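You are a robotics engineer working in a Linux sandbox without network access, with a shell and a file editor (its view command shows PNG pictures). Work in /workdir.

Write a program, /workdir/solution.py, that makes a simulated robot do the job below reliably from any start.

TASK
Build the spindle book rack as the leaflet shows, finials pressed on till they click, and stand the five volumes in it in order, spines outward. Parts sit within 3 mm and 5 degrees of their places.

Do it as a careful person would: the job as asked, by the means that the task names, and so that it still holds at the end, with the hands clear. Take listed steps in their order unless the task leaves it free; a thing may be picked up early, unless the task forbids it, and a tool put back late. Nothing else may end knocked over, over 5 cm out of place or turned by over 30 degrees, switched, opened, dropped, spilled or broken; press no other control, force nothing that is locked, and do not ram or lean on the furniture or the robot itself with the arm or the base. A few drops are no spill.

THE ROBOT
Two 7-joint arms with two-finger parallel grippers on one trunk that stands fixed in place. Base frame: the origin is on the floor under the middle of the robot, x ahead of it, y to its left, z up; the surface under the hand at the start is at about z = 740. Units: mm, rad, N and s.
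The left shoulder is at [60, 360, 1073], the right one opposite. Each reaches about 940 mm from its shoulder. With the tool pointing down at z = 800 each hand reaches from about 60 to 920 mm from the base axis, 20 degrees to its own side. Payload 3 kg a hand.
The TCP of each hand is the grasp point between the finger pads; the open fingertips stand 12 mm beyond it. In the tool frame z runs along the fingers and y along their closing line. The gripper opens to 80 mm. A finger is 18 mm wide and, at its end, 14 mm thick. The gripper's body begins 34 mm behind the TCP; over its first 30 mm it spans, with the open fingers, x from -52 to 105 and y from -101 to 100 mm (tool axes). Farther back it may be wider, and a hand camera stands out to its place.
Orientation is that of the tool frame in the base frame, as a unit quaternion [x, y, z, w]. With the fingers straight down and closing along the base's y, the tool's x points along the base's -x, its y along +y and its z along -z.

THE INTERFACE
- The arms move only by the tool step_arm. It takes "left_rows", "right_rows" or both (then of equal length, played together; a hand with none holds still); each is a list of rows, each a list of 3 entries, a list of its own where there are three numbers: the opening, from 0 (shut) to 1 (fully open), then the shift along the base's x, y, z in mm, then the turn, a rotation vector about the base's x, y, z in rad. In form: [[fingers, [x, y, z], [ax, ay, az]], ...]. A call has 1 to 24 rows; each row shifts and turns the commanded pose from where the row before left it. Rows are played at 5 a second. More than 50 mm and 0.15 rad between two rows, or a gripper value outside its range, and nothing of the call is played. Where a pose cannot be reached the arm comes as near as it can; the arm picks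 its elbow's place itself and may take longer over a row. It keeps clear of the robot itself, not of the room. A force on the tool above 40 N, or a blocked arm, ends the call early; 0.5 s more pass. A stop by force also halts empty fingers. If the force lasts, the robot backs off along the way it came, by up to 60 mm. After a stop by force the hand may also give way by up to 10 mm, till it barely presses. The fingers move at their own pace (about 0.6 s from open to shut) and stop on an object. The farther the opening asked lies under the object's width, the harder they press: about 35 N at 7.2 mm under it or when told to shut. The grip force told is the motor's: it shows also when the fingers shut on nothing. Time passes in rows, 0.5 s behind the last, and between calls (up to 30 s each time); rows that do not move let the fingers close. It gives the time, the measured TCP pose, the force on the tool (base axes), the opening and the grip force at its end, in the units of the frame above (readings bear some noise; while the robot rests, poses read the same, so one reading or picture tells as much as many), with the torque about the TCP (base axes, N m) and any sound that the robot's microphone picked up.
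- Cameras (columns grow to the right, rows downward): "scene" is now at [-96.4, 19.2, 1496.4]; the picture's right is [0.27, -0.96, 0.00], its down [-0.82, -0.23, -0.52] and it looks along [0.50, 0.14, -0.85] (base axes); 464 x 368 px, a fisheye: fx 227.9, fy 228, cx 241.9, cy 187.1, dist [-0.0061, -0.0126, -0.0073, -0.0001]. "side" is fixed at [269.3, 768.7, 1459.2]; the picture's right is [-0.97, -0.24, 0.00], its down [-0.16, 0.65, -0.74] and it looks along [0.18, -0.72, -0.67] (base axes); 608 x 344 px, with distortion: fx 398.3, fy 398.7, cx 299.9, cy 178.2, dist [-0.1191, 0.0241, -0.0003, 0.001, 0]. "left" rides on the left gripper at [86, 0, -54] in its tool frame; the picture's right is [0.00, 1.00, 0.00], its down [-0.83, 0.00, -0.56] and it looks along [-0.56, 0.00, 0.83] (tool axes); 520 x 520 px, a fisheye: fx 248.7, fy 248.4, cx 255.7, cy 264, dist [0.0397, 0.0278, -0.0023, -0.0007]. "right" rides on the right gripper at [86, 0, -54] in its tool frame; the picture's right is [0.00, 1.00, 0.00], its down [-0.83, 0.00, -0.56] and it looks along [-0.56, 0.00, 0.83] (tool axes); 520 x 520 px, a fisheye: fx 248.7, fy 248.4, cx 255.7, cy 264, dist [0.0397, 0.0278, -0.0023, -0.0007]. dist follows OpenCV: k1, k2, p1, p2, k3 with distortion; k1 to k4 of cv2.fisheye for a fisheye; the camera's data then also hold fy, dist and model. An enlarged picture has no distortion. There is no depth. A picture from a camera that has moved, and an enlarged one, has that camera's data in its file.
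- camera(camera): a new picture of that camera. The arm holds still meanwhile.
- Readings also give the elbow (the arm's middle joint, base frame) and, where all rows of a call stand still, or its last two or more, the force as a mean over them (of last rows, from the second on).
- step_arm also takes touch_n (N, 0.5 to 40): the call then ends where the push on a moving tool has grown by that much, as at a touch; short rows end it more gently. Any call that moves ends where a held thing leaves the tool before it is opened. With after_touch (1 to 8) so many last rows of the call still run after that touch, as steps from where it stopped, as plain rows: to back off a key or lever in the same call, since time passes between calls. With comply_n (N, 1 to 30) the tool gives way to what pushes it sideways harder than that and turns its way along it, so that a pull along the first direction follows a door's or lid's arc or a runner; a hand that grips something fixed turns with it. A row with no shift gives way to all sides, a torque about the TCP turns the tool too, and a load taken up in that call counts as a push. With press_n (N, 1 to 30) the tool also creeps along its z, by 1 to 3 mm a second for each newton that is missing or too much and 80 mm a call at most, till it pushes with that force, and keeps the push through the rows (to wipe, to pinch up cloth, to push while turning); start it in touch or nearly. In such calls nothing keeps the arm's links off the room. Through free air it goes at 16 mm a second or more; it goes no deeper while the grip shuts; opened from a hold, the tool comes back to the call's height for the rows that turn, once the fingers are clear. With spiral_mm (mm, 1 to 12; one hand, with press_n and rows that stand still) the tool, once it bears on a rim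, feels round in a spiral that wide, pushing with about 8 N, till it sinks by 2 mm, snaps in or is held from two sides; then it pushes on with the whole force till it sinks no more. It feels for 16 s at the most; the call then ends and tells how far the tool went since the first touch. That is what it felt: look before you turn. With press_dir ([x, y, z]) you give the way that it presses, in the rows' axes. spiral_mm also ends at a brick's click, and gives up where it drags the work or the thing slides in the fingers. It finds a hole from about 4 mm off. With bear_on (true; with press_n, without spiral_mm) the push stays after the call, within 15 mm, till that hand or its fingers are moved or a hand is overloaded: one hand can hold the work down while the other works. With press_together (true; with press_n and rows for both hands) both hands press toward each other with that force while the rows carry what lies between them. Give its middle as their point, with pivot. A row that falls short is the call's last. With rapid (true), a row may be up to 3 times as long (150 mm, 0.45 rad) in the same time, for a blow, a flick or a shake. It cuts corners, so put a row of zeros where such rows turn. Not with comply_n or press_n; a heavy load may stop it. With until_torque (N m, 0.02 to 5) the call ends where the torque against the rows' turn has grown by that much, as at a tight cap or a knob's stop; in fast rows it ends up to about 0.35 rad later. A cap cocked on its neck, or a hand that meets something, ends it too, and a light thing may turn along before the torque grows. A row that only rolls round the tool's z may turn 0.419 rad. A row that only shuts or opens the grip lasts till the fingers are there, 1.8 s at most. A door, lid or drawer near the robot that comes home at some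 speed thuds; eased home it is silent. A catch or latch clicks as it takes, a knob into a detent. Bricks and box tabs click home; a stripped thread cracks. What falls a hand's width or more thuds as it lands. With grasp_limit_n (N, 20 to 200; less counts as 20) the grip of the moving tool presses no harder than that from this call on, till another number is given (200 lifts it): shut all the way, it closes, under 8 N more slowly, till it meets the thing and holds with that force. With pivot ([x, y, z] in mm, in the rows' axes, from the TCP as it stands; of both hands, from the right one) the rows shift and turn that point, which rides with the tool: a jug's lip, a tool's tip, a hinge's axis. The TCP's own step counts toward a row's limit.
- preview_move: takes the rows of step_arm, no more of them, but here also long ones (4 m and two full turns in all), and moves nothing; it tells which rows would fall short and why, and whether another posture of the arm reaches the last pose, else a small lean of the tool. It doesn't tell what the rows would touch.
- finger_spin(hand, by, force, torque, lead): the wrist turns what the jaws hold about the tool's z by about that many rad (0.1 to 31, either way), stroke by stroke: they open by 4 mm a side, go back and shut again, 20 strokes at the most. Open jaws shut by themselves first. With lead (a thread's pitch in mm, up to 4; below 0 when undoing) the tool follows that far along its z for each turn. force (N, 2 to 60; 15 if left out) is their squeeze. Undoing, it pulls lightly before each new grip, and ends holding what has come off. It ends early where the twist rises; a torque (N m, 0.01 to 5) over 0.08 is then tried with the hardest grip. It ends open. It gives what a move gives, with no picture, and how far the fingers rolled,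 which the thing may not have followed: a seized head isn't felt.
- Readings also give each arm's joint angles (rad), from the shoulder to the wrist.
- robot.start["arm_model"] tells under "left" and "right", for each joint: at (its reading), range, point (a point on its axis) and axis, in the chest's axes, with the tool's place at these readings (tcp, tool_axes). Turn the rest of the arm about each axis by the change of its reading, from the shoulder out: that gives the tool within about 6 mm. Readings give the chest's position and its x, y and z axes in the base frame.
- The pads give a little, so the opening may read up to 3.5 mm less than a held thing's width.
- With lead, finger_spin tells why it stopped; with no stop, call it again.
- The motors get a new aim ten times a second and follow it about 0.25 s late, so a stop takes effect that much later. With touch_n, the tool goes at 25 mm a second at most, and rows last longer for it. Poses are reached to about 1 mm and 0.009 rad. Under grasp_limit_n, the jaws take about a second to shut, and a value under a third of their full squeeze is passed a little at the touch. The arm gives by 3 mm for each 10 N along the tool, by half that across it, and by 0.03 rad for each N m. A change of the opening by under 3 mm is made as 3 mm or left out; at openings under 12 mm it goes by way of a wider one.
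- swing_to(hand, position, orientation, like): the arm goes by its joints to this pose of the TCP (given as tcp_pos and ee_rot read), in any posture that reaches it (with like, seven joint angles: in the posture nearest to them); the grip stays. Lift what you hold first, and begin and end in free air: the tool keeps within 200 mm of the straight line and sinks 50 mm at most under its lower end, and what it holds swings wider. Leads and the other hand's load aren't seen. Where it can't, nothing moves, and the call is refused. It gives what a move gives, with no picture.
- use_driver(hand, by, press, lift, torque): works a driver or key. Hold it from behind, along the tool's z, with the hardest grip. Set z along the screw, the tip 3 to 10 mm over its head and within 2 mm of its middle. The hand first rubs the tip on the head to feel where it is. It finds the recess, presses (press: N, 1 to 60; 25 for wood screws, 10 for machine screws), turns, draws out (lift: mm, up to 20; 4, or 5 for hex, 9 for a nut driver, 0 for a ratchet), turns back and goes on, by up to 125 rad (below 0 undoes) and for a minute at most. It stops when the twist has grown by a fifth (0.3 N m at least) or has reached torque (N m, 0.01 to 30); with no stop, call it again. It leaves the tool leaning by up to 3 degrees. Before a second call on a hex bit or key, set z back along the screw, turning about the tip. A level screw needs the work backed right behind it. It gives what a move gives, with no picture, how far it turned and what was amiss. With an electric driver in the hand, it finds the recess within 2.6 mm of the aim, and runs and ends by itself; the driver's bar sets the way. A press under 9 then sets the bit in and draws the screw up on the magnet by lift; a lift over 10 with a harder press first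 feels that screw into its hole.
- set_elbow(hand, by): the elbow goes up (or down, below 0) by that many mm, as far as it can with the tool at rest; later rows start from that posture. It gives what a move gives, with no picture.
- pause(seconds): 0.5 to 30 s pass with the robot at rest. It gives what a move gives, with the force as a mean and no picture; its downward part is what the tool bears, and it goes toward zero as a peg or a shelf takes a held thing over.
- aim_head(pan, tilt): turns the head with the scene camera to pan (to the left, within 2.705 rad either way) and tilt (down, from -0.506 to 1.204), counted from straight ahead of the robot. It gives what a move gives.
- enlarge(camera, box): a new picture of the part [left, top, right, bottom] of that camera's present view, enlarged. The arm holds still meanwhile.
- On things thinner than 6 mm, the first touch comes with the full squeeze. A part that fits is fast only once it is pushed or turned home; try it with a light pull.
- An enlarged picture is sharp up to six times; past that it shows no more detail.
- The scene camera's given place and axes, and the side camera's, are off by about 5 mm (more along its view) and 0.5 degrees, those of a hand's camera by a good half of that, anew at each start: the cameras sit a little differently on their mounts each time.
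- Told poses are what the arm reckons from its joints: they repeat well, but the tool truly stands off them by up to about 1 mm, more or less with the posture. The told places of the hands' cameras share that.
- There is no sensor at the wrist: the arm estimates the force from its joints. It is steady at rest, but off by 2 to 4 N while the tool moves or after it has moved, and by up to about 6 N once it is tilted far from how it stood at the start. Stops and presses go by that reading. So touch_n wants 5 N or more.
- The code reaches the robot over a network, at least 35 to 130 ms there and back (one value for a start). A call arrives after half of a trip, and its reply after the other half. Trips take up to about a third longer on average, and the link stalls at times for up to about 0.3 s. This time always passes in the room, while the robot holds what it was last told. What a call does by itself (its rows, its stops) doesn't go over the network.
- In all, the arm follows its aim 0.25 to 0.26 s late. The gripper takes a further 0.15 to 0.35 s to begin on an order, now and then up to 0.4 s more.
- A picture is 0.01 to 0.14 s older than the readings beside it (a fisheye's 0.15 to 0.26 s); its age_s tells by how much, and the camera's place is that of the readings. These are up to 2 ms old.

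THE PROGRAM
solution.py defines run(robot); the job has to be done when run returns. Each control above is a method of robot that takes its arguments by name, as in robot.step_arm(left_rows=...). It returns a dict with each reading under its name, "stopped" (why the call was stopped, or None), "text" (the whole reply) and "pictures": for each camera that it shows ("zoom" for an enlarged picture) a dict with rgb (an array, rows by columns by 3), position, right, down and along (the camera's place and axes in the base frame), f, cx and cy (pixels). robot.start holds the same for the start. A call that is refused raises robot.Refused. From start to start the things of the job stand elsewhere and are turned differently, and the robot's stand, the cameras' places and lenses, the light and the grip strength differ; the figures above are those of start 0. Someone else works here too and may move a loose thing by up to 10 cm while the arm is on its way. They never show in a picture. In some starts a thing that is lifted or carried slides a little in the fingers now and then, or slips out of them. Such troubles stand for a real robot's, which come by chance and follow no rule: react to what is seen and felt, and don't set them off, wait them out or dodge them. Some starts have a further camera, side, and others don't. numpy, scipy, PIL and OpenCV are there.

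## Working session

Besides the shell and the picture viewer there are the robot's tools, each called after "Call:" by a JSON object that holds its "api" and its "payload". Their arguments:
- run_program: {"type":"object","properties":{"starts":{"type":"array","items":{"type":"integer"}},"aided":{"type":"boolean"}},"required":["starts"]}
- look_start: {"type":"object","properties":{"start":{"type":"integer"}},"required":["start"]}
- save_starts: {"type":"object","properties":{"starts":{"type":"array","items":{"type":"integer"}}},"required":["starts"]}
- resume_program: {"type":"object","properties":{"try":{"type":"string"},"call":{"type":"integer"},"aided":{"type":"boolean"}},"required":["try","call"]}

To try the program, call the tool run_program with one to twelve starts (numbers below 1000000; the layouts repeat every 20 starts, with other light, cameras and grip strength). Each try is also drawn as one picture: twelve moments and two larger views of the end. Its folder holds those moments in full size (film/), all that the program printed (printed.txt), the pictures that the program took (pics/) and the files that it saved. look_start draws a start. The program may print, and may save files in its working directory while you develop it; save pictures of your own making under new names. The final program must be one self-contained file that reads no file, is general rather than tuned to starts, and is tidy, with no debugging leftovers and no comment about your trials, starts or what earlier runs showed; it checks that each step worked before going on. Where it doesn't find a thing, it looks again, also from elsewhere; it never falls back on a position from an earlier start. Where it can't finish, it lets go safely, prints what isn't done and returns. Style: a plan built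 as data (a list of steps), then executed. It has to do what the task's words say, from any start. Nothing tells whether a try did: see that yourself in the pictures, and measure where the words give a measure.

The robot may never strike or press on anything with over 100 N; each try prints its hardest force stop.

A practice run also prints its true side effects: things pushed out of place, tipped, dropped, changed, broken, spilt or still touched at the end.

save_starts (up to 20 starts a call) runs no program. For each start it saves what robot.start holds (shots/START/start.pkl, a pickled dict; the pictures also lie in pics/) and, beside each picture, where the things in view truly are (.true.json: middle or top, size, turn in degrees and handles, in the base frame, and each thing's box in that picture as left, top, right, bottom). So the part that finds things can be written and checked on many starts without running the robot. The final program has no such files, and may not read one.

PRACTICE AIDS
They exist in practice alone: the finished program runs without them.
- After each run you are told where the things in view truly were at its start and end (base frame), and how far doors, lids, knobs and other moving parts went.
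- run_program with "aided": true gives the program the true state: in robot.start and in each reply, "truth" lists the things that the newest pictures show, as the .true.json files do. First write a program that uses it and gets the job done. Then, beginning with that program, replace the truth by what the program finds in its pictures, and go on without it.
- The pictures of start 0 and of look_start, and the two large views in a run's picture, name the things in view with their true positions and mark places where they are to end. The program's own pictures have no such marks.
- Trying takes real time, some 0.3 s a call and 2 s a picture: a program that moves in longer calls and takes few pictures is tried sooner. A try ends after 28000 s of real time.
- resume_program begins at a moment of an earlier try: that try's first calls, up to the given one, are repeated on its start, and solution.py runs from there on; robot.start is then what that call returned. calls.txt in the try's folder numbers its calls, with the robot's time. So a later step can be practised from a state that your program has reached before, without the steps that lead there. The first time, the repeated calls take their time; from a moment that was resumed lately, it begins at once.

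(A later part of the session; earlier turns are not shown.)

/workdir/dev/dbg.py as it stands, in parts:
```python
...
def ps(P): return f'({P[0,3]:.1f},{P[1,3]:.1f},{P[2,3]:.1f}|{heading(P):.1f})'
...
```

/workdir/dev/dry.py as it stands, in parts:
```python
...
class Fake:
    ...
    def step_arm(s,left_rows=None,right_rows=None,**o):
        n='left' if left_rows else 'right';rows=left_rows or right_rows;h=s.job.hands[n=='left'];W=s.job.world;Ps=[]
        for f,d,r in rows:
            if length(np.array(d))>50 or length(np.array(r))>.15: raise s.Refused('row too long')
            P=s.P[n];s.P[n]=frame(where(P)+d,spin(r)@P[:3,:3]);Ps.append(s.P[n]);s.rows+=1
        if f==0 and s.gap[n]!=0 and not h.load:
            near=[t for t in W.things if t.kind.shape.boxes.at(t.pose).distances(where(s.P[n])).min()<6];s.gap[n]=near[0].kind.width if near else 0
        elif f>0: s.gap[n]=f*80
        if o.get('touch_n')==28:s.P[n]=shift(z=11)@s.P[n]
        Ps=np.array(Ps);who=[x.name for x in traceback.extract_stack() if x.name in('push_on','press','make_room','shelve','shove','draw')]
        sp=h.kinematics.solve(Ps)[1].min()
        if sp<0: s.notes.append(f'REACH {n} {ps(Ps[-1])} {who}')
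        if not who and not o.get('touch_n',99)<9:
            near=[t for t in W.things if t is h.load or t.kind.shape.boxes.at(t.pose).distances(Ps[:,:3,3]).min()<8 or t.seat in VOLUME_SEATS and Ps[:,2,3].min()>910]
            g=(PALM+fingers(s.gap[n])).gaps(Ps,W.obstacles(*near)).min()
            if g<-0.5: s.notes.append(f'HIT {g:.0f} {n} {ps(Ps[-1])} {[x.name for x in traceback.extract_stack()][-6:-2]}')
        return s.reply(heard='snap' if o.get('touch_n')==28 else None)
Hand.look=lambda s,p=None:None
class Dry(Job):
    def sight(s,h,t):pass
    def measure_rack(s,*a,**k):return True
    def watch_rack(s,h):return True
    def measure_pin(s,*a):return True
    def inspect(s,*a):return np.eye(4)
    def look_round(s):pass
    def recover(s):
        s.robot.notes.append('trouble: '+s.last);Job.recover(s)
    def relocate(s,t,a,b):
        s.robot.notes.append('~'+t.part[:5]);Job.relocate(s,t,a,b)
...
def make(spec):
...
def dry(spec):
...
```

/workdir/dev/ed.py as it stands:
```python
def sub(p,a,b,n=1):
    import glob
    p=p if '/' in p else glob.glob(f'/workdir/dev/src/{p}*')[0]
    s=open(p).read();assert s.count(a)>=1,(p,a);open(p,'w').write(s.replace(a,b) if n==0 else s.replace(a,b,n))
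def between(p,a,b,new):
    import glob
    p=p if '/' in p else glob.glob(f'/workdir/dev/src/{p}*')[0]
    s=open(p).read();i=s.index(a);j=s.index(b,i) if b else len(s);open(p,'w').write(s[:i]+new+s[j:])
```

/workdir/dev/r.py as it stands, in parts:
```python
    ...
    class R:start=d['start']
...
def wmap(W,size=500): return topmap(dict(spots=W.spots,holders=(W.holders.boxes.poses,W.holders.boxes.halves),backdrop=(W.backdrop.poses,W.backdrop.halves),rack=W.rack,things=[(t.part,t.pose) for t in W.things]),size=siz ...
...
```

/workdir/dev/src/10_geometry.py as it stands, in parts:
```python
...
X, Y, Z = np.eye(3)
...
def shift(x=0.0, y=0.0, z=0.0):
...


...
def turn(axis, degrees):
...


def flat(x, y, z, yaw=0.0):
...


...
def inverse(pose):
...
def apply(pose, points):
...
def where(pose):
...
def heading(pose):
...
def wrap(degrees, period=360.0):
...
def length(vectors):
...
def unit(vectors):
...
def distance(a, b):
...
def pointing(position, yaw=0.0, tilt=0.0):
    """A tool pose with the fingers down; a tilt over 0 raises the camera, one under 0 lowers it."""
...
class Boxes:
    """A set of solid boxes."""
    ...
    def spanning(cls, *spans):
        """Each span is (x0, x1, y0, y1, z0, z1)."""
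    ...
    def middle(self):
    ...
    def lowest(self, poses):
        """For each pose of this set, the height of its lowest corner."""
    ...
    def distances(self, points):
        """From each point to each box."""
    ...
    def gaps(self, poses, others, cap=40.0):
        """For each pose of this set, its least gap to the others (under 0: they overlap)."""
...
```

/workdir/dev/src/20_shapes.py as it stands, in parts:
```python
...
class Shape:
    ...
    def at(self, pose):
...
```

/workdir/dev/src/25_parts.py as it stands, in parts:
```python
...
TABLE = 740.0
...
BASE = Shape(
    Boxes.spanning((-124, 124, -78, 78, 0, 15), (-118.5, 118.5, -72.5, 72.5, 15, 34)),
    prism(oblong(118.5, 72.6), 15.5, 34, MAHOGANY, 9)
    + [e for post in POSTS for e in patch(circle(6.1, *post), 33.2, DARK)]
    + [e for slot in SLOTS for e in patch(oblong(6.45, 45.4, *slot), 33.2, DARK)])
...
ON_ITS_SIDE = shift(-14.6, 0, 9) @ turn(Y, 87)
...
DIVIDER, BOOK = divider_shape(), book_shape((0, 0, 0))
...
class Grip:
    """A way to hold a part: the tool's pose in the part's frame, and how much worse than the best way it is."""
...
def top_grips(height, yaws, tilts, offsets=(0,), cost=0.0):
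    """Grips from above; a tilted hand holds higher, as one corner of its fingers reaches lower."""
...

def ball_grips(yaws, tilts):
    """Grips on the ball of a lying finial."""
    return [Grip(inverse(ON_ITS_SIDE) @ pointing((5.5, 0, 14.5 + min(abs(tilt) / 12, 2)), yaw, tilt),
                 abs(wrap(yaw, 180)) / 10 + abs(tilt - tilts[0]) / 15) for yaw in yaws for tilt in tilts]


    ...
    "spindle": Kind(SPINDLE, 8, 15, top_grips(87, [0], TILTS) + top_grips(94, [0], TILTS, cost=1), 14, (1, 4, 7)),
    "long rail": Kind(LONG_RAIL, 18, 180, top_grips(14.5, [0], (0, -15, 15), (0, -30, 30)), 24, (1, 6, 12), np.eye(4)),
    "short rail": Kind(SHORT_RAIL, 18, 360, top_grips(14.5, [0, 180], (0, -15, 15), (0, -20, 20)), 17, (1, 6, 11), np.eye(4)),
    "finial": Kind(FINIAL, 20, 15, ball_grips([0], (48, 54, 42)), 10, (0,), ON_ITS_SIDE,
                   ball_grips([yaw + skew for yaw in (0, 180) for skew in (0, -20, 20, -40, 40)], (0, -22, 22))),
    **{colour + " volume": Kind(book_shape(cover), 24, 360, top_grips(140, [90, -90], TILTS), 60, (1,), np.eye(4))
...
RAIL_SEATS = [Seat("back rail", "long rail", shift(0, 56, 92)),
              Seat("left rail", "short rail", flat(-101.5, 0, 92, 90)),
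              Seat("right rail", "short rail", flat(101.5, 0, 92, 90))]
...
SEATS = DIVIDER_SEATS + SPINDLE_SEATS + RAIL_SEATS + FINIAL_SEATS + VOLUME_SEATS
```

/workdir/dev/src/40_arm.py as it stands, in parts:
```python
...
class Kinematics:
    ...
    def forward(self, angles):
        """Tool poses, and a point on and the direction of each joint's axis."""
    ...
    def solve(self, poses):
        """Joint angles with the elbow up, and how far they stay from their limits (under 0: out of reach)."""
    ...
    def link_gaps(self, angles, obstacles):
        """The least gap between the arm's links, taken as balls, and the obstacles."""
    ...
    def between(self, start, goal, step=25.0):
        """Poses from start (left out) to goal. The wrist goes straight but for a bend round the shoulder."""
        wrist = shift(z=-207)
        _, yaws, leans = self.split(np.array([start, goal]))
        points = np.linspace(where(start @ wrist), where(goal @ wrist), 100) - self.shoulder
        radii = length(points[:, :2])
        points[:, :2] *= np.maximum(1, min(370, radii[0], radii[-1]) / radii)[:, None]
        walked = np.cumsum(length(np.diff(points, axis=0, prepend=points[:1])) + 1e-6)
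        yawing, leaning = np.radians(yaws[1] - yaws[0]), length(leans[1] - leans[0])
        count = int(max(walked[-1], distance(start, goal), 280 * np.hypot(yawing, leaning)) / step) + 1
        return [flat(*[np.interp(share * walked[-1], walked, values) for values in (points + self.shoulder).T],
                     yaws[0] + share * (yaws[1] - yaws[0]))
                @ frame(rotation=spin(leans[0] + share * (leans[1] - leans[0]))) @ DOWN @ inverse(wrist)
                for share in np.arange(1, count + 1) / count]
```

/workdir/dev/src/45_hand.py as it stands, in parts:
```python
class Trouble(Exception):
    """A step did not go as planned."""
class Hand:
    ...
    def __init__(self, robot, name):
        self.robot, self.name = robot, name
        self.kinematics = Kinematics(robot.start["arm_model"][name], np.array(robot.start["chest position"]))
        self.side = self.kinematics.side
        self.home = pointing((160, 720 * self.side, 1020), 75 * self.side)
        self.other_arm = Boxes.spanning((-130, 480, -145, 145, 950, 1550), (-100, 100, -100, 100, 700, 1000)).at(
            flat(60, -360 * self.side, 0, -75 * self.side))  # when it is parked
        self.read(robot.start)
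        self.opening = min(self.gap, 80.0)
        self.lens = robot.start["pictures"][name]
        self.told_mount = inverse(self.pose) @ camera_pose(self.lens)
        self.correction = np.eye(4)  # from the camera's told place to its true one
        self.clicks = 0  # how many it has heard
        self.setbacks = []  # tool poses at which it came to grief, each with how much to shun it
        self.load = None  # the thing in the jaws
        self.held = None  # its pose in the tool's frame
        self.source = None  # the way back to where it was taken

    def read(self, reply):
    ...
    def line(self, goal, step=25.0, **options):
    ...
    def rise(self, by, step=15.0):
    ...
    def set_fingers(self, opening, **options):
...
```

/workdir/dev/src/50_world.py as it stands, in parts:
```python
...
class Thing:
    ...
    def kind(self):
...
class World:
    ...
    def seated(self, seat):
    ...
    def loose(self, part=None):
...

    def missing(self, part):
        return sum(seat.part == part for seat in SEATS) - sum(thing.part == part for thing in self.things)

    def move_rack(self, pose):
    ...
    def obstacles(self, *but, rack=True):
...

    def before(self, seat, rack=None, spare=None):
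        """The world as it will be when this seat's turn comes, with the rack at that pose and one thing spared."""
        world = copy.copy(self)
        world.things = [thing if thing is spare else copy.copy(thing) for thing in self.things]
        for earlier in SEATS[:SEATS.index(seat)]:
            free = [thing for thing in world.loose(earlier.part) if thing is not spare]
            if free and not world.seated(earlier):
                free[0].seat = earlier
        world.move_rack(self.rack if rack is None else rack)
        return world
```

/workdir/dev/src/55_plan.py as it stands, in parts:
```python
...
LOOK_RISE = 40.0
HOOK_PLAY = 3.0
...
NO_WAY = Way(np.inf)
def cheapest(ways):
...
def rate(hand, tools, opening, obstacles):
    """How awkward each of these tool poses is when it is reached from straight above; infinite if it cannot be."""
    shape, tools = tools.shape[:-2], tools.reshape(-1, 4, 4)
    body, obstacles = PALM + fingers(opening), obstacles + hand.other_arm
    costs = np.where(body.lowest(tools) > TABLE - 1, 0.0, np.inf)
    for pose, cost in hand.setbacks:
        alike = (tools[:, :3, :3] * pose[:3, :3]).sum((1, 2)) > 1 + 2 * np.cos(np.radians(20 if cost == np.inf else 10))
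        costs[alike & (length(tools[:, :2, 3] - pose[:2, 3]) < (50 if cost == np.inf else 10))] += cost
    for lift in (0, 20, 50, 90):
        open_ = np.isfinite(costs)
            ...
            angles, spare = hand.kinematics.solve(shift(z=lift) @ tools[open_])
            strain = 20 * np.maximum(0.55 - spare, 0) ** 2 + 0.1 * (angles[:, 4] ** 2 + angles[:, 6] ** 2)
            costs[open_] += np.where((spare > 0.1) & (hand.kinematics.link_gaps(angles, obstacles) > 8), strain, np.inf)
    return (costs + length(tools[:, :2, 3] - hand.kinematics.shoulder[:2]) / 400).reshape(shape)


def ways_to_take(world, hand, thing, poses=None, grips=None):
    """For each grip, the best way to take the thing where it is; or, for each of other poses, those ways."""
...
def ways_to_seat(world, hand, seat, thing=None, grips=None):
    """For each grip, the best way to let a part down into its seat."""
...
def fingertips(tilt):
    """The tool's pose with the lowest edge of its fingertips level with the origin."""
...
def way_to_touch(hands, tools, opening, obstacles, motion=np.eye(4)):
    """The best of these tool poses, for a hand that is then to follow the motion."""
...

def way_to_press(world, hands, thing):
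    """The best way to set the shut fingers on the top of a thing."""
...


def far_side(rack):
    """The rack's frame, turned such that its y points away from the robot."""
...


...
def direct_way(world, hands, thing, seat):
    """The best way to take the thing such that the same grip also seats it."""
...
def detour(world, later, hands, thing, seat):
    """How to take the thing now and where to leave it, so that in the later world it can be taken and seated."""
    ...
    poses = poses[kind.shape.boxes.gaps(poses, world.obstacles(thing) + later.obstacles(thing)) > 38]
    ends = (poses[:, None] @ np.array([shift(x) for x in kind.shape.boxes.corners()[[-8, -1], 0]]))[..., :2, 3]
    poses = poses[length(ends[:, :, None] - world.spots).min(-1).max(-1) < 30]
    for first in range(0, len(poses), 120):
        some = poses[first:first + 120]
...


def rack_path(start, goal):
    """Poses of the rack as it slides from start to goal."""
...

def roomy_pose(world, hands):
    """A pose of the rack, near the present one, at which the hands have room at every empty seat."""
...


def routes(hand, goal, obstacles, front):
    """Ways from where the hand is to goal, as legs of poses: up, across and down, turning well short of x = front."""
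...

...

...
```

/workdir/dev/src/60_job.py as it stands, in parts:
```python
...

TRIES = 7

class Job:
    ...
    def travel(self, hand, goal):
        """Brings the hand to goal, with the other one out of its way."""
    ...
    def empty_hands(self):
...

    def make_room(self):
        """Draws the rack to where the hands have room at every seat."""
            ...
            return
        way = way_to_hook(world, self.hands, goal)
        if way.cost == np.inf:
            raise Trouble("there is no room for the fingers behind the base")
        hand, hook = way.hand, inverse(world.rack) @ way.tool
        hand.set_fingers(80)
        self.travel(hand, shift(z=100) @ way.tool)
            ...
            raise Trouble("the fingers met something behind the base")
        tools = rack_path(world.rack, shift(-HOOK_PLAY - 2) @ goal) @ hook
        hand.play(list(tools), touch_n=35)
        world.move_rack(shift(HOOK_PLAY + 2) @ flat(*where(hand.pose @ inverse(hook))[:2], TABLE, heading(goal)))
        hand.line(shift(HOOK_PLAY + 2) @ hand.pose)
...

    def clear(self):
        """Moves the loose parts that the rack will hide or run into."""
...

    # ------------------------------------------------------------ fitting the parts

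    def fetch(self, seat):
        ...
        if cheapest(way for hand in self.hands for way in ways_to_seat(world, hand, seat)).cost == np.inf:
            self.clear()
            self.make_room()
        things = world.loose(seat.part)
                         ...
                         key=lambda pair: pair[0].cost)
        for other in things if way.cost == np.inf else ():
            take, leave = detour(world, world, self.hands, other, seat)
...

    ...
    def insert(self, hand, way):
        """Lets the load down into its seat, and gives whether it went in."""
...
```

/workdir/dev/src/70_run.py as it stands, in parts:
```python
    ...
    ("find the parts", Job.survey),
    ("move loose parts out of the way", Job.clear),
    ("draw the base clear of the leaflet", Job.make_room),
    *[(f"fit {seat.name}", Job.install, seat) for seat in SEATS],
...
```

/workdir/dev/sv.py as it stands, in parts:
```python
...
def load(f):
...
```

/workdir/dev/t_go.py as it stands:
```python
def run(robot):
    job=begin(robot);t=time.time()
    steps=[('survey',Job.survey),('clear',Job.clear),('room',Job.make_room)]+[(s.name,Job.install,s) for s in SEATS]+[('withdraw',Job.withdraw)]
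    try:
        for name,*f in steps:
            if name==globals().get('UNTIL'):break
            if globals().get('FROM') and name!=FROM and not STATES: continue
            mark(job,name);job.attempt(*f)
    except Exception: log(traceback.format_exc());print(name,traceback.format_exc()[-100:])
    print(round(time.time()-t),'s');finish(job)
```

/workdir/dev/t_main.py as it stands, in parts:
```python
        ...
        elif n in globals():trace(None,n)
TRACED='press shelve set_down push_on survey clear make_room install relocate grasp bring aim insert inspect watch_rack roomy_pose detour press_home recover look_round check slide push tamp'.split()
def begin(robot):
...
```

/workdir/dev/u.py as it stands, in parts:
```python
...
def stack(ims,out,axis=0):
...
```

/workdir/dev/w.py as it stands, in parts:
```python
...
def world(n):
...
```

View /workdir/tmp/o.png

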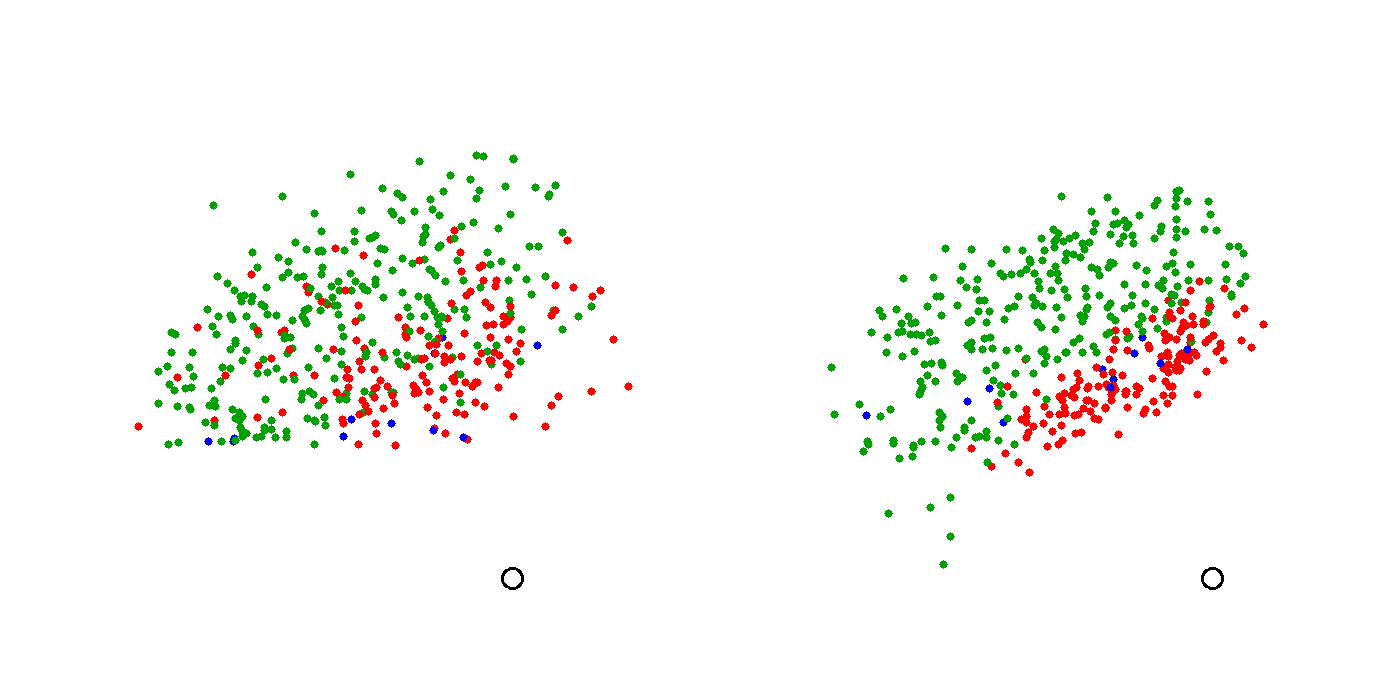

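```bash
cd /workdir/dev; cat > ../tmp/t11.py <<'E'
import sys;sys.path.insert(0,'/workdir/dev')
from w import *
import re,collections
D=pickle.load(open('/workdir/runs/036_start0/prev.pkl','rb'));W,(R,L)=world(0);H=dict(left=(L,R),right=(R,L))
F=[];Y=[];info=[]
for n,P,t,qa in D:
    h,o=H[n];a,_=h.kinematics.solve(P);T_,p,ax=h.kinematics.forward(a)
    To,po,axo=o.kinematics.forward(qa[None]);po=po[0]
    oth=dict(sh=po[0:1],ped=np.linspace(po[0]-(0,0,100),po[0]-(0,0,330),8),up=np.linspace(po[0],po[2],10)[3:],fore=np.linspace(po[3],po[5],10))
    me=dict(tcp=T_[:,None,:3,3],palm=np.stack([apply(t_,[(0,y,-70) for y in(-70,0,70)]) for t_ in T_]),cam=np.stack([apply(t_,[(92,0,-68)]) for t_ in T_]),fl=np.stack([apply(t_,[(0,0,z) for z in(-130,-170,-207,-250)]) for t_ in T_]),wr=p[:,5:6],fo=np.stack([p[:,5]+s*(p[:,3]-p[:,5]) for s in(.2,.4,.6,.8,1)],1))
    f=np.stack([length(m[:,:,None]-q).min((1,2)) for m in me.values() for q in oth.values()],1);names=[a+'-'+b for a in me for b in oth]
    if 'body' in t: 
        k=int(re.search(r'\(row (\d+)',t)[1])-1;print('body',n,k,len(P),T_[k,:3,3].round(),p[k,5].round());continue
    if 'short' in t:
        k=int(re.search(r'\(row (\d+)',t)[1])-1;F.append(f[k]);Y.append(1);info.append((n,T_[k,:3,3].round(),re.search(r'short by ([\d.]+)',t)[1]))
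    else: F.append(f.min(0));Y.append(0);info.append((n,T_[-1,:3,3].round(),0))
F=np.array(F);Y=np.array(Y)
th=np.zeros(F.shape[1])
def err(th):p=(F<th).any(1);return (p&(Y==0)).sum()+(~p&(Y==1)).sum()
for it in range(4):
    best_=[]
    for j in range(len(th)):
        c=min((err(np.where(np.arange(len(th))==j,v,th)),v) for v in range(0,330,3));best_.append((c[0],j,c[1]))
    e,j,v=min(best_);th[j]=v;print(names[j],v,e)
print({n:(int(F[Y==0,j].min()),int(np.sort(F[Y==0,j])[5])) for j,n in enumerate(names) if F[Y==0,j].min()<300})
p=(F<th).any(1);print([info[i] for i in np.nonzero(p!=Y)[0]][:14])
E
python3 ../tmp/t11.py
```

```text
body left 15 16 [ 192. -226.  756.] [ 215. -205.  979.]
body left 13 15 [ 188. -260.  794.] [ 203. -204. 1011.]
body left 15 16 [ 176. -129.  756.] [179. -87. 977.]
body left 14 15 [ 260. -302.  756.] [ 235. -218.  963.]
body left 19 20 [ 174. -107.  756.] [118. -35. 962.]
body left 18 19 [ 254. -381.  756.] [ 221. -247.  934.]
body left 13 14 [ 173. -128.  756.] [ 175. -124.  981.]
body left 17 18 [ 247. -296.  756.] [ 223. -211.  963.]
body right 20 21 [178. 219. 756.] [152. 121. 957.]
body right 18 21 [177. 319. 831.] [ 174.  196. 1019.]
body right 14 15 [183. 295. 756.] [219. 248. 973.]
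fl-sh 210 32
fo-up 261 19
fl-sh 201 15
tcp-ped 150 14
{'tcp-sh': (226, 245), 'tcp-ped': (152, 180), 'palm-sh': (170, 177), 'palm-ped': (136, 145), 'palm-up': (235, 254), 'cam-sh': (138, 160), 'cam-ped': (114, 132), 'cam-up': (211, 239), 'fl-sh': (187, 198), 'fl-ped': (188, 198), 'fl-up': (184, 218), 'wr-sh': (201, 221), 'wr-ped': (199, 219), 'wr-up': (243, 256), 'fo-sh': (229, 236), 'fo-ped': (226, 236), 'fo-up': (258, 265)}
[('left', array([202., -91., 756.]), 0), ('left', array([ 171., -196.,  756.]), 0), ('left', array([ 267., -402.,  756.]), 0), ('left', array([ 260., -342.,  911.]), '11.0'), ('right', array([331., 340., 756.]), 0), ('right', array([293., 253., 756.]), 0), ('right', array([309., 372., 756.]), 0), ('right', array([220., 457., 869.]), '36.0'), ('right', array([315., 318., 914.]), '7.0'), ('right', array([311., 388., 756.]), 0), ('right', array([214., 214., 913.]), '12.0'), ('right', array([215., 426., 831.]), '25.0'), ('right', array([307., 230., 756.]), 0), ('right', array([274., 230., 869.]), '36.0')]
```

```bash
cd /workdir/dev; cat > ../tmp/t12.py <<'E'
import sys;sys.path.insert(0,'/workdir/dev')
from w import *
import re
D=pickle.load(open('/workdir/runs/036_start0/prev.pkl','rb'));W,(R,L)=world(0);H=dict(left=L,right=R)
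S=[]
for n,P,t,qa in D:
    h=H[n];a,_=h.kinematics.solve(P);tool,points,axes=h.kinematics.forward(a)
    k=int(re.search(r'\(row (\d+)',t)[1])-1 if 'short' in t else None
    elbow, wrist, back = points[:, 3], points[:, 5], -tool[:, :3, 2]
    balls = [(tool[:, :3, 3] + 135 * back, 52),(tool[:, :3, 3] + 185 * back, 52), (tool[:, :3, 3] + 225 * back, 52), (wrist, 62),(wrist + 60 * axes[:, 5], 55), (wrist - 60 * axes[:, 5], 55)]
    balls += [(wrist + share * (elbow - wrist), 85) for share in (0.25, 0.5, 0.75, 1.0)]
    C=np.stack([c for c,r in balls],1)*(1,h.side,1);S.append((C,k is not None,tool,h))
rad=np.array([r for c,r in balls]);Y=np.array([s[1] for s in S])
def ev(x):
    r,r2,x0,y0,z0,hw,r3=x
    B=Boxes.spanning((x0,480,-hw,hw,z0,1550)).at(flat(60,-360,0,-75))
    g=np.array([min((length(C-(60,-360,1073))-rad-r).min(),(length(C-(60,-360,950))-rad-r2).min(),(length(C-(30,-330,1280))-rad-r3).min(),(B.distances(C)[...,0]-rad).min()) for C,*_ in S])
    return ((g<0)&~Y).sum(),((g>=0)&Y).sum()
x=[147,0,-50,0,1000,90,0]
for it in range(2):
    for j,vs in((0,range(110,170,4)),(6,range(0,220,10)),(1,range(0,160,8)),(2,range(-200,0,15)),(5,range(60,150,8))):
        e,v=min((sum(ev(x[:j]+[v]+x[j+1:])),v) for v in vs);x[j]=v;print(j,v,ev(x))
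for sp in([(-100, 480, -115, 115, 1000, 1550), (-100, 100, -100, 100, 700, 1000)],[(-130, 480, -145, 145, 950, 1550), (-100, 100, -100, 100, 700, 1000)]):
    B=Boxes.spanning(*sp).at(flat(60,-360,0,-75));g=np.array([(B.distances(C).min(-1)-rad).min() for C,*_ in S]);print(((g<8)&~Y).sum(),((g>=8)&Y).sum())
E
python3 ../tmp/t12.py
```

```text
0 118 (np.int64(11), np.int64(18))
6 180 (np.int64(11), np.int64(17))
1 0 (np.int64(11), np.int64(17))
2 -125 (np.int64(15), np.int64(13))
5 76 (np.int64(11), np.int64(15))
0 118 (np.int64(11), np.int64(15))
6 180 (np.int64(11), np.int64(15))
1 0 (np.int64(11), np.int64(15))
2 -140 (np.int64(12), np.int64(12))
5 76 (np.int64(12), np.int64(12))
53 4
121 1
```

```bash
cd /workdir/dev; python3 - <<'E'
s=open('../tmp/t12.py').read();exec(s[:s.index('def ev')])
res=[]
for x0 in range(-160,-60,15):
  for hw in range(64,116,10):
    for z0 in(950,1000,1040):
      for yaw in(-75,-60):
        B=Boxes.spanning((x0,480,-hw,hw,z0,1550),(-80,80,-80,80,700,1000)).at(flat(60,-360,0,yaw));g=np.array([(B.distances(C[:,1:]).min(-1)-rad[1:]).min() for C,*_ in S])
        a,b=((g<8)&~Y).sum(),((g>=8)&Y).sum();res.append((int(a+b),int(a),int(b),x0,hw,z0,yaw,int(((g>=30)&Y).sum()),int(((g>=45)&Y).sum())))
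for r in sorted(res)[:8]:print(r)
E
```

```text
(26, 15, 11, -115, 104, 950, -60, 3, 1)
(27, 15, 12, -115, 104, 1000, -60, 3, 2)
(27, 15, 12, -115, 104, 1040, -60, 3, 2)
(27, 15, 12, -100, 104, 950, -60, 3, 2)
(27, 17, 10, -130, 104, 1040, -60, 3, 1)
(27, 18, 9, -130, 104, 950, -60, 3, 1)
(27, 19, 8, -145, 104, 950, -60, 2, 0)
(28, 4, 24, -100, 84, 1040, -75, 8, 2)
```

```bash
cd /workdir/dev; cat > /tmp/e.py <<'E'
from ed import *
sub('45','''Boxes.spanning((-130, 480, -145, 145, 950, 1550), (-100, 100, -100, 100, 700, 1000)).at(
            flat(60, -360 * self.side, 0, -75 * self.side))''','''Boxes.spanning((-115, 480, -104, 104, 1000, 1550), (-80, 80, -80, 80, 700, 1000)).at(
            flat(60, -360 * self.side, 0, -60 * self.side))''')
sub('25','''top_grips(14.5, [0], (0, -15, 15), (0, -30, 30)), 24, (1, 6, 12), np.eye(4)),''','''top_grips(14.5, [0], (0, -15, 15), (0, -30, 30)), 24, (1, 6, 12), np.eye(4),
                      top_grips(14.5, [0], (0, -25, 25), (-55, 55, -80, 80))),''')
sub('25','''top_grips(14.5, [0, 180], (0, -15, 15), (0, -20, 20)), 17, (1, 6, 11), np.eye(4)),''','''top_grips(14.5, [0, 180], (0, -15, 15), (0, -20, 20)), 17, (1, 6, 11),
                       np.eye(4), top_grips(14.5, [0, 180], (0, -25, 25), (-38, 38, -54, 54))),''')
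sub('55','''        alike = (tools[:, :3, :3] * pose[:3, :3]).sum((1, 2)) > 1 + 2 * np.cos(np.radians(20 if cost == np.inf else 10))
        costs[alike & (length(tools[:, :2, 3] - pose[:2, 3]) < (50 if cost == np.inf else 10))] += cost
''','''        turned = np.degrees(length(tools[:, :3, :3] - pose[:3, :3]).max(1))
        apart = np.maximum(turned, length(tools[:, :2, 3] - pose[:2, 3]))
        costs += np.where(apart < 10, cost, np.where(apart < 35, min(cost, 6) / 2, 0))
''')
sub('55','''            strain = 20 * np.maximum(0.55 - spare, 0) ** 2 + 0.1 * (angles[:, 4] ** 2 + angles[:, 6] ** 2)
            costs[open_] += np.where((spare > 0.1) & (hand.kinematics.link_gaps(angles, obstacles) > 8), strain, np.inf)
''','''            gaps = hand.kinematics.link_gaps(angles, obstacles)
            strain = (20 * np.maximum(0.55 - spare, 0) ** 2 + 0.1 * (angles[:, 4] ** 2 + angles[:, 6] ** 2)
                      + np.maximum(35 - gaps, 0) / 20)
            costs[open_] += np.where((spare > 0.1) & (gaps > 8), strain, np.inf)
''')
between('55','def way_to_press(','def far_side(','''def way_to_press(world, hands, thing, motion=np.eye(4)):
    """The best way to set the shut fingers on the top of a thing."""
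    boxes = thing.kind.shape.boxes.at(thing.pose)
    top = [*boxes.middle()[:2], boxes.corners()[:, 2].max()]
    tools = [flat(*top, yaw) @ fingertips(tilt) for yaw in range(0, 360, 15) for tilt in (0, -10, -20, -30)]
    return way_to_touch(hands, tools, 0, world.obstacles(thing), motion)


def take_costs(world, hands, thing, poses):
    """How awkward it is to take the thing at each of these poses, by any grip."""
    grips = [*thing.kind.grips, *thing.kind.other_grips]
    return np.min([[cheapest(ways).cost for ways in ways_to_take(world, hand, thing, poses, grips)] for hand in hands], 0)


def can_take(world, hands, thing, limit=np.inf):
    return take_costs(world, hands, thing, [thing.pose])[0] < limit


def way_to_slide(world, hands, thing):
    """How to slide a thing under the fingertips, over the table to where it can be taken."""
    boxes = thing.kind.shape.boxes
    tight = min(4.0, boxes.gaps(thing.pose, world.obstacles(thing))[0] - 1)
    ways = unit(np.array([(-1, 0, 0), (-1, -1, 0), (-1, 1, 0), (0, -1, 0), (0, 1, 0), (1, -1, 0), (1, 1, 0), (1, 0, 0)]))
    for far in range(20, 160, 10) if boxes.lowest(thing.pose) < TABLE + 3 and thing.kind.shape is not BOOK else ():
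        poses = np.array([[shift(*(far - short) * way) @ thing.pose for short in (0, 15)] for way in ways])
        free = boxes.gaps(poses[:, 0], world.obstacles(thing)) > tight
        ways, poses = ways[free], poses[free]
        for goal, almost in poses[world.bears(boxes, poses[:, 0])]:
            if take_costs(world, hands, thing, [goal, almost]).max() < 12:
                way = way_to_press(world, hands, thing, goal @ inverse(thing.pose))
                if way.cost < np.inf:
                    way.target = goal
                    return way
        if not len(ways):
            break
    return NO_WAY


''')
between('55','''    ends = (poses[:, None]''','''    for first in range(0, len(poses), 120)''','''    poses = poses[world.bears(kind.shape.boxes, poses)]
''')
sub('50','''    def before(self''','''    def bears(self, boxes, poses):
        """For each pose, whether these boxes would lie well on the table top."""
        corners = (poses[:, :2, :3] @ boxes.corners()[::2].T + poses[:, :2, 3:]).swapaxes(1, 2)
        return length(corners[:, :, None] - self.spots).min(-1).max(-1) < 36

    def before(self''')
sub('50','''    def before(self, seat, rack=None, spare=None):''','''    def before(self, seat, rack, spare=None):''')
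sub('50','world.move_rack(self.rack if rack is None else rack)','world.move_rack(rack)')
between('55','def roomy_pose(','def routes(','''def first_seat(world, thing):
    return next(seat for seat in SEATS if seat.part == thing.part and not world.seated(seat))


def roomy_pose(world, hands):
    """A pose of the rack, near the present one, at which the hands have room at every empty seat and loose part."""
    fixed = world.holders.boxes + world.backdrop
    tight = min(5.0, BASE.boxes.gaps(world.rack, fixed)[0] - 1)
    empty = sorted((seat for seat in SEATS if not world.seated(seat)), key=lambda seat: seat.part != "long rail")
    due = min(empty, key=SEATS.index)

    def gettable(thing, pose):
        now = world.before(due, pose, thing)
        return (can_take(now, hands, thing) or can_take(world.before(first_seat(world, thing), pose, thing), hands, thing)
                or way_to_slide(now, hands, thing).cost < np.inf)

    def roomy(seat, pose, limit):
        limit += 4 * (seat.part != "long rail")
        return any(cheapest(ways_to_seat(world.before(seat, pose), hand, seat)).cost < limit for hand in hands)

    far = far_side(world.rack)
    moves = {(ahead * drift, -ahead, 0, np.clip(-wrap(heading(far), 90), -1, 1) * ahead * twist)
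             for ahead in range(0, 190, 10) for drift in (0, -0.2, 0.2) for twist in (0, 0.1)}
    poses = [far @ flat(*move) @ inverse(far) @ world.rack for move in sorted(moves, key=lambda move: np.abs(move) @ (4, 1, 0, 4))]
    poses = [pose for pose in poses if BASE.boxes.gaps(rack_path(world.rack, pose), fixed).min() >= tight]
    trapped = [thing for thing in world.lying() if not gettable(thing, world.rack) and gettable(thing, shift(z=-1000))]
    for freed, limit in itertools.product((trapped, []), (6.0, np.inf)):
        for pose in poses:
            if all(gettable(thing, pose) for thing in freed) and all(roomy(seat, pose, limit) for seat in empty):
                return pose
    raise Trouble("there is no room for the hands at the rack")


''')
sub('50','''    def missing(self''','''    def lying(self):
        """The loose parts that lie on the table itself."""
        return [thing for thing in self.loose() if thing.kind.shape.boxes.lowest(thing.pose) < TABLE + 3]

    def missing(self''')
sub('55''' if 0 else '55','''if boxes.lowest(thing.pose) < TABLE + 3 and thing.kind.shape is not BOOK else ():''','''if thing in world.lying() and thing.kind.width < 21 else ():''')
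between('60','    def make_room(self','''        way = way_to_hook''','''    def draw_rack(self, goal):
        world = self.world
''')
sub('60','''shift(-HOOK_PLAY - 2) @ goal''','''shift(-HOOK_PLAY - 6) @ goal''')
sub('60','''world.move_rack(shift(HOOK_PLAY + 2) @ flat''','''world.move_rack(shift(HOOK_PLAY + 5) @ flat''')
between('60','    def clear(self','    # ------------------------------------------------------------ fitting','''    def slide(self, thing, way):
        """Draws a thing over the table under the fingertips."""
        hand, planned = way.hand, thing.pose
        hand.set_fingers(0)
        self.travel(hand, shift(z=LOOK_RISE) @ way.tool)
        self.sight(hand, thing)
        tool = shift(*where(thing.pose) - where(planned)) @ way.tool
        hand.line(shift(z=8) @ tool)
        hand.line(shift(z=-3) @ tool, 3, touch_n=6)
        motion = shift(*where(way.target) - where(planned))
        hand.line(motion @ hand.pose, 8, press_n=8, press_dir=[0, 0, -1])
        thing.pose = motion @ thing.pose
        hand.rise(LOOK_RISE)
        self.sight(hand, thing)

    def put_within_reach(self, thing, later, seat):
        """Moves a thing such that, in the later world, it can be taken to this seat; gives whether that was done."""
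        world = self.world
        if not can_take(world, self.hands, thing):
            way = way_to_slide(world, self.hands, thing)
            if way.cost < np.inf:
                self.slide(thing, way)
        take, leave = detour(world, later, self.hands, thing, seat)
        if take.cost < np.inf:
            self.relocate(thing, take, leave)
        return take.cost < np.inf

    def clear(self, goal):
        """Moves the loose parts that the rack will run into on its way to goal, or hide there."""
        world = self.world
        for thing in 2 * world.lying():
            seat = first_seat(world, thing)
            later = world.before(seat, goal, thing)
            in_path = BASE.boxes.gaps(rack_path(world.rack, goal), thing.kind.shape.boxes.at(thing.pose)).min() < 10
            if in_path or not can_take(later, self.hands, thing, 8) and can_take(world.before(seat, shift(z=-1000), thing), self.hands, thing, 8):
                self.put_within_reach(thing, later, seat)

    def make_room(self):
        """Sees to it that the hands will have room at every seat and every loose part."""
        self.empty_hands()
        for _ in range(4):
            goal = roomy_pose(self.world, self.hands)
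            self.clear(goal)
            if distance(goal, self.world.rack) < 1:
                return
            self.draw_rack(goal)

''')
sub('60','''            self.clear()
            self.make_room()''','''            self.make_room()''')
between('60','''        for other in things if way.cost''','''        if way.cost == np.inf:
            raise Trouble(f"the {seat.part} cannot''','''        if way.cost == np.inf:
            thing = next((thing for thing in things if self.put_within_reach(thing, world, seat)), thing)
            way = direct_way(world, self.hands, thing, seat)
''')
sub('60','TRIES = 7','TRIES = 10')
sub('70','''    ("move loose parts out of the way", Job.clear),
    ("draw the base clear of the leaflet", Job.make_room),''','''    ("make room for the hands", Job.make_room),''')
sub('/workdir/dev/t_go.py',"('clear',Job.clear),","")
sub('/workdir/dev/t_main.py',"survey clear make_room","survey draw_rack make_room")
sub('/workdir/dev/dry.py',"'make_room','shelve','shove','draw')","'draw_rack','shelve','slide')")
sub('/workdir/dev/dry.py',"    def relocate(s","    def slide(s,t,w):\n        s.robot.notes.append('~SLIDE-'+t.part[:5]);Job.slide(s,t,w)\n    def relocate(s")
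E
PYTHONPATH=. python3 /tmp/e.py; cat > dry2.sh <<'E'
#!/bin/bash
cd /workdir/dev;export OMP_NUM_THREADS=1 OPENBLAS_NUM_THREADS=1
echo "$@" | xargs -n 3 -P 2 python3 dry.py 2>&1 | sort -V | cut -c1-${COLS:-250}
E
chmod +x dry2.sh; ./dry2.sh $(seq 0 19)
```

```text
0 ok 22s drawn 21 ~long  ~finia ~finia ~finia
1 ok 16s drawn 0 ~finia ~finia
2 ok 16s drawn 31 ~finia
3 ok 20s drawn 21 ~finia ~finia ~finia
4 ok 18s drawn 31 ~long 
5 ok 17s drawn 21 ~long 
6 ok 21s drawn 41 ~long  ~short
7 ok 23s drawn 21 ~long  ~finia ~SLIDE-finia ~finia HIT -2 right (271.0,14.5,795.3|-130.0) ['set_down', 'let_go', 'rise', 'line']
8 ok 20s drawn 21 ~long  ~finia ~finia ~finia ~finia
9 ok 18s drawn 0 ~short ~finia
10 ok 17s drawn 0 ~short ~short ~finia
11 ok 18s drawn 31 ~long  ~finia ~finia
12 FAIL fit front right finial: the finial cannot be got at 25s drawn 11 ~long  ~finia trouble: the finial cannot be got at
13 ok 23s drawn 31 ~short ~short ~finia ~finia
14 ok 22s drawn 31 ~short ~finia ~finia ~finia
15 FAIL fit back rail: the long rail cannot be got at 34s drawn 111 ~short ~finia trouble: the long rail cannot be got at
16 ok 19s drawn 21 ~long  ~short ~finia ~finia
17 ok 22s drawn 41 ~long  ~finia ~finia
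18 ok 19s drawn 11 ~long  ~finia ~finia
19 ok 21s drawn 11 ~long  ~finia ~finia ~finia HIT -1 right (271.0,74.5,795.3|-50.0) ['set_down', 'let_go', 'rise', 'line']
```

```bash
cd /workdir/dev; python3 - <<'E'
from ed import *
sub('55','for lift in (0, 20, 50, 90):','for lift in (0, 15, 30, 45, 65, 90):')
sub('55','ways = unit(np.array([(-1, 0, 0), (-1, -1, 0), (-1, 1, 0), (0, -1, 0), (0, 1, 0), (1, -1, 0), (1, 1, 0), (1, 0, 0)]))','ways = np.array([-turn(Z, yaw)[:3, 0] for yaw in sorted(np.arange(-180, 180, 15), key=abs)])')
E
cat > ../tmp/t13.py <<'E'
import sys;sys.path.insert(0,'/workdir/dev')
from dry import *
import dry as D
W,hands,start=make('15');R=Fake(start);job=R.job=Dry(R);job.world=W
lx,ly,_=where(W.leaflet);W.spots=np.array([(x,y) for x in np.arange(lx-360,lx+60,30) for y in np.arange(-670,ly+200,30)])
for h in job.hands: h.pose=R.P[h.name]=h.home
job.make_room();print(R.notes,ps(W.rack),ps(W.leaflet));th=W.loose('long rail')[0];print(ps(th.pose));H=job.hands
seat=RAIL_SEATS[0];later=W.before(seat,W.rack,th)
print(can_take(W,H,th),can_take(later,H,th),can_take(W.before(seat,shift(z=-1000),th),H,th),way_to_slide(W,H,th).cost)
cv2.imwrite('/workdir/tmp/o.png',wmap(W,500))
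E
python3 ../tmp/t13.py
```

```text
['~short', '~finia'] (599.0,170.0,740.0|-90.0) (831.0,179.0,740.0|0.0)
(811.0,188.0,740.0|90.0)
False False False 6.800103918793642
```

```bash
cd /workdir/dev; python3 - <<'E'
from ed import *
between('60','            if in_path or not can_take','                self.put_within_reach(thing, later, seat)','''            now, then = (take_costs(some, self.hands, thing, [thing.pose])[0] for some in (world, later))
            if in_path or then >= max(8, now + 2):
''')
sub('55','''def can_take(world, hands, thing, limit=np.inf):
    return take_costs(world, hands, thing, [thing.pose])[0] < limit''','''def can_take(world, hands, thing):
    return take_costs(world, hands, thing, [thing.pose])[0] < np.inf''')
E
./dry2.sh 12 15 7 $(seq -f g%g 0 29)
```

```text
7 ok 33s drawn 21 ~long  ~finia ~SLIDE-finia ~finia HIT -2 right (271.0,14.5,795.3|-130.0) ['set_down', 'let_go', 'rise', 'line']
12 ok 37s drawn 11 ~long  ~SLIDE-finia ~finia ~finia HIT -1 right (425.8,-217.3,795.3|-110.0) ['set_down', 'let_go', 'rise', 'line']
15 ok 76s drawn 111 ~short ~finia ~SLIDE-long  ~long 
AttributeError: 'Dry' object has no attribute 'last'
AttributeError: 'Dry' object has no attribute 'last'
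Traceback (most recent call last):
Traceback (most recent call last):
g0 ok 32s drawn 21 ~finia ~finia
g1 ok 25s drawn 0 ~finia ~finia HIT -2 right (268.2,24.8,795.3|-20.0) ['set_down', 'let_go', 'rise', 'line']
g2 ok 27s drawn 31 ~SLIDE-finia ~finia ~finia
g3 ok 35s drawn 0 ~short ~SLIDE-short ~short ~finia
g4 ok 29s drawn 31 ~finia ~finia
g5 ok 29s drawn 21 ~finia ~finia ~finia
g6 ok 30s drawn 41 ~finia ~finia HIT -2 right (318.2,24.8,795.3|160.0) ['set_down', 'let_go', 'rise', 'line']
g7 ok 69s drawn 21 ~SLIDE-short ~short ~SLIDE-finia ~finia ~finia ~finia HIT -1 right (271.0,25.5,795.3|-130.0) ['set_down', 'let_go', 'rise', 'line']
g8 ok 20s drawn 21 ~short
g9 ok 26s drawn 0 ~long  ~finia ~finia
g10 ok 19s drawn 0 ~finia
g11 FAIL fit front right spindle: the spindle cannot be got at 23s drawn 0  trouble: the spindle cannot be got at
g12 ok 25s drawn 11 ~short ~finia ~finia ~finia
g13 ok 26s drawn 31 ~short ~finia
g15 ok 37s drawn 21 ~finia ~finia ~SLIDE-finia ~finia
g16 ok 33s drawn 21 ~long  ~SLIDE-finia ~finia
g17 ok 24s drawn 21 ~short ~finia ~finia ~finia
g18 ok 21s drawn 11 ~finia
g19 ok 24s drawn 11 ~finia ~finia
g20 ok 27s drawn 21 ~finia ~finia ~finia ~finia HIT -1 right (273.8,24.8,795.3|-80.0) ['set_down', 'let_go', 'rise', 'line']
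g21 ok 31s drawn 0 ~SLIDE-short ~short ~finia
g22 ok 23s drawn 31 ~finia ~finia
g23 FAIL fit front right finial: the finial cannot be got at 70s drawn 21 ~short ~finia ~finia trouble: the finial cannot be got at
g24 ok 25s drawn 31 ~finia ~finia
g27 ok 33s drawn 21 ~SLIDE-short ~short ~SLIDE-short ~short ~finia ~finia ~finia HIT -2 right (273.8,135.2,795.3|-100.0) ['set_down', 'let_go', 'rise', 'line']
g28 ok 24s drawn 21 ~short ~finia ~finia ~finia
g29 ok 19s drawn 0 ~finia HIT -2 right (321.0,145.5,795.3|-130.0) ['set_down', 'let_go', 'rise', 'line']
  File "/workdir/dev/dry.py", line 42, in recover
  File "/workdir/dev/dry.py", line 42, in recover
  File "/workdir/dev/dry.py", line 77, in dry
  File "/workdir/dev/dry.py", line 77, in dry
  File "/workdir/dev/dry.py", line 83, in <module>
  File "/workdir/dev/dry.py", line 83, in <module>
  File "<string>", line 1542, in attempt
  File "<string>", line 1542, in attempt
    for s in sys.argv[1:]:dry(s)
    for s in sys.argv[1:]:dry(s)
    s.robot.notes.append('trouble: '+s.last);Job.recover(s)
    s.robot.notes.append('trouble: '+s.last);Job.recover(s)
    try: job.attempt(getattr(Dry,step.__name__),*a)
    try: job.attempt(getattr(Dry,step.__name__),*a)
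         ~~~~~~~~~~~^^^^^^^^^^^^^^^^^^^^^^^^^^^^^^^
         ~~~~~~~~~~~^^^^^^^^^^^^^^^^^^^^^^^^^^^^^^^
                          ~~~^^^
                          ~~~^^^
                                     ^^^^^^
                                     ^^^^^^
```

```bash
cd /workdir/dev; python3 - <<'E'
from ed import *
sub('40','max(walked[-1], distance(start, goal), 280 * np.hypot(yawing, leaning))','max(walked[-1] + 230 * leaning, 280 * np.hypot(yawing, leaning))')
sub('25','''    """Grips on the ball of a lying finial."""
    return [Grip(inverse(ON_ITS_SIDE) @ pointing((5.5, 0, 14.5 + min(abs(tilt) / 12, 2)), yaw, tilt),
                 abs(wrap(yaw, 180)) / 10 + abs(tilt - tilts[0]) / 15) for yaw in yaws for tilt in tilts]''','''    """Grips on the ball of a lying finial; a hand that stands askew keeps off its collar."""
    return [Grip(inverse(ON_ITS_SIDE) @ flat(5.5, 0, 0, skew) @ pointing((abs(skew) / 9, 0, 14.5 + min(abs(tilt) / 12, 2)), yaw, tilt),
                 abs(skew) / 10 + abs(tilt - tilts[0]) / 15) for yaw in yaws for tilt in tilts for skew in skews]''')
sub('25','def ball_grips(yaws, tilts):','def ball_grips(yaws, tilts, skews=(0,)):')
sub('25','ball_grips([yaw + skew for yaw in (0, 180) for skew in (0, -20, 20, -40, 40)], (0, -22, 22))','ball_grips([0, 180], (0, -22, 22), (0, -20, 20, -40, 40))')
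sub('/workdir/dev/dry.py',"class Dry(Job):\n","class Dry(Job):\n    last='REFUSED'\n")
sub('/workdir/dev/dry.py',"distances(Ps[:,:3,3]).min()<8 or","distances(Ps[:,:3,3]).min()<(20 if t.part=='finial' and not t.seat else 8) or")
import cv2,numpy as np
ims=[cv2.imread(f'/workdir/tmp/dry_{n}.png') for n in ('g11','g23')]
cv2.imwrite('/workdir/tmp/o.png',np.vstack(ims))
E
./dry2.sh g14 g25 g26 g1
```

```text
g1 ok 20s drawn 0 ~finia ~finia
g14 ok 25s drawn 31 ~finia ~finia
g25 ok 24s drawn 21 ~finia ~short
g26 FAIL fit back rail: the long rail cannot be got at 32s drawn 41 ~finia trouble: the long rail cannot be got at
```

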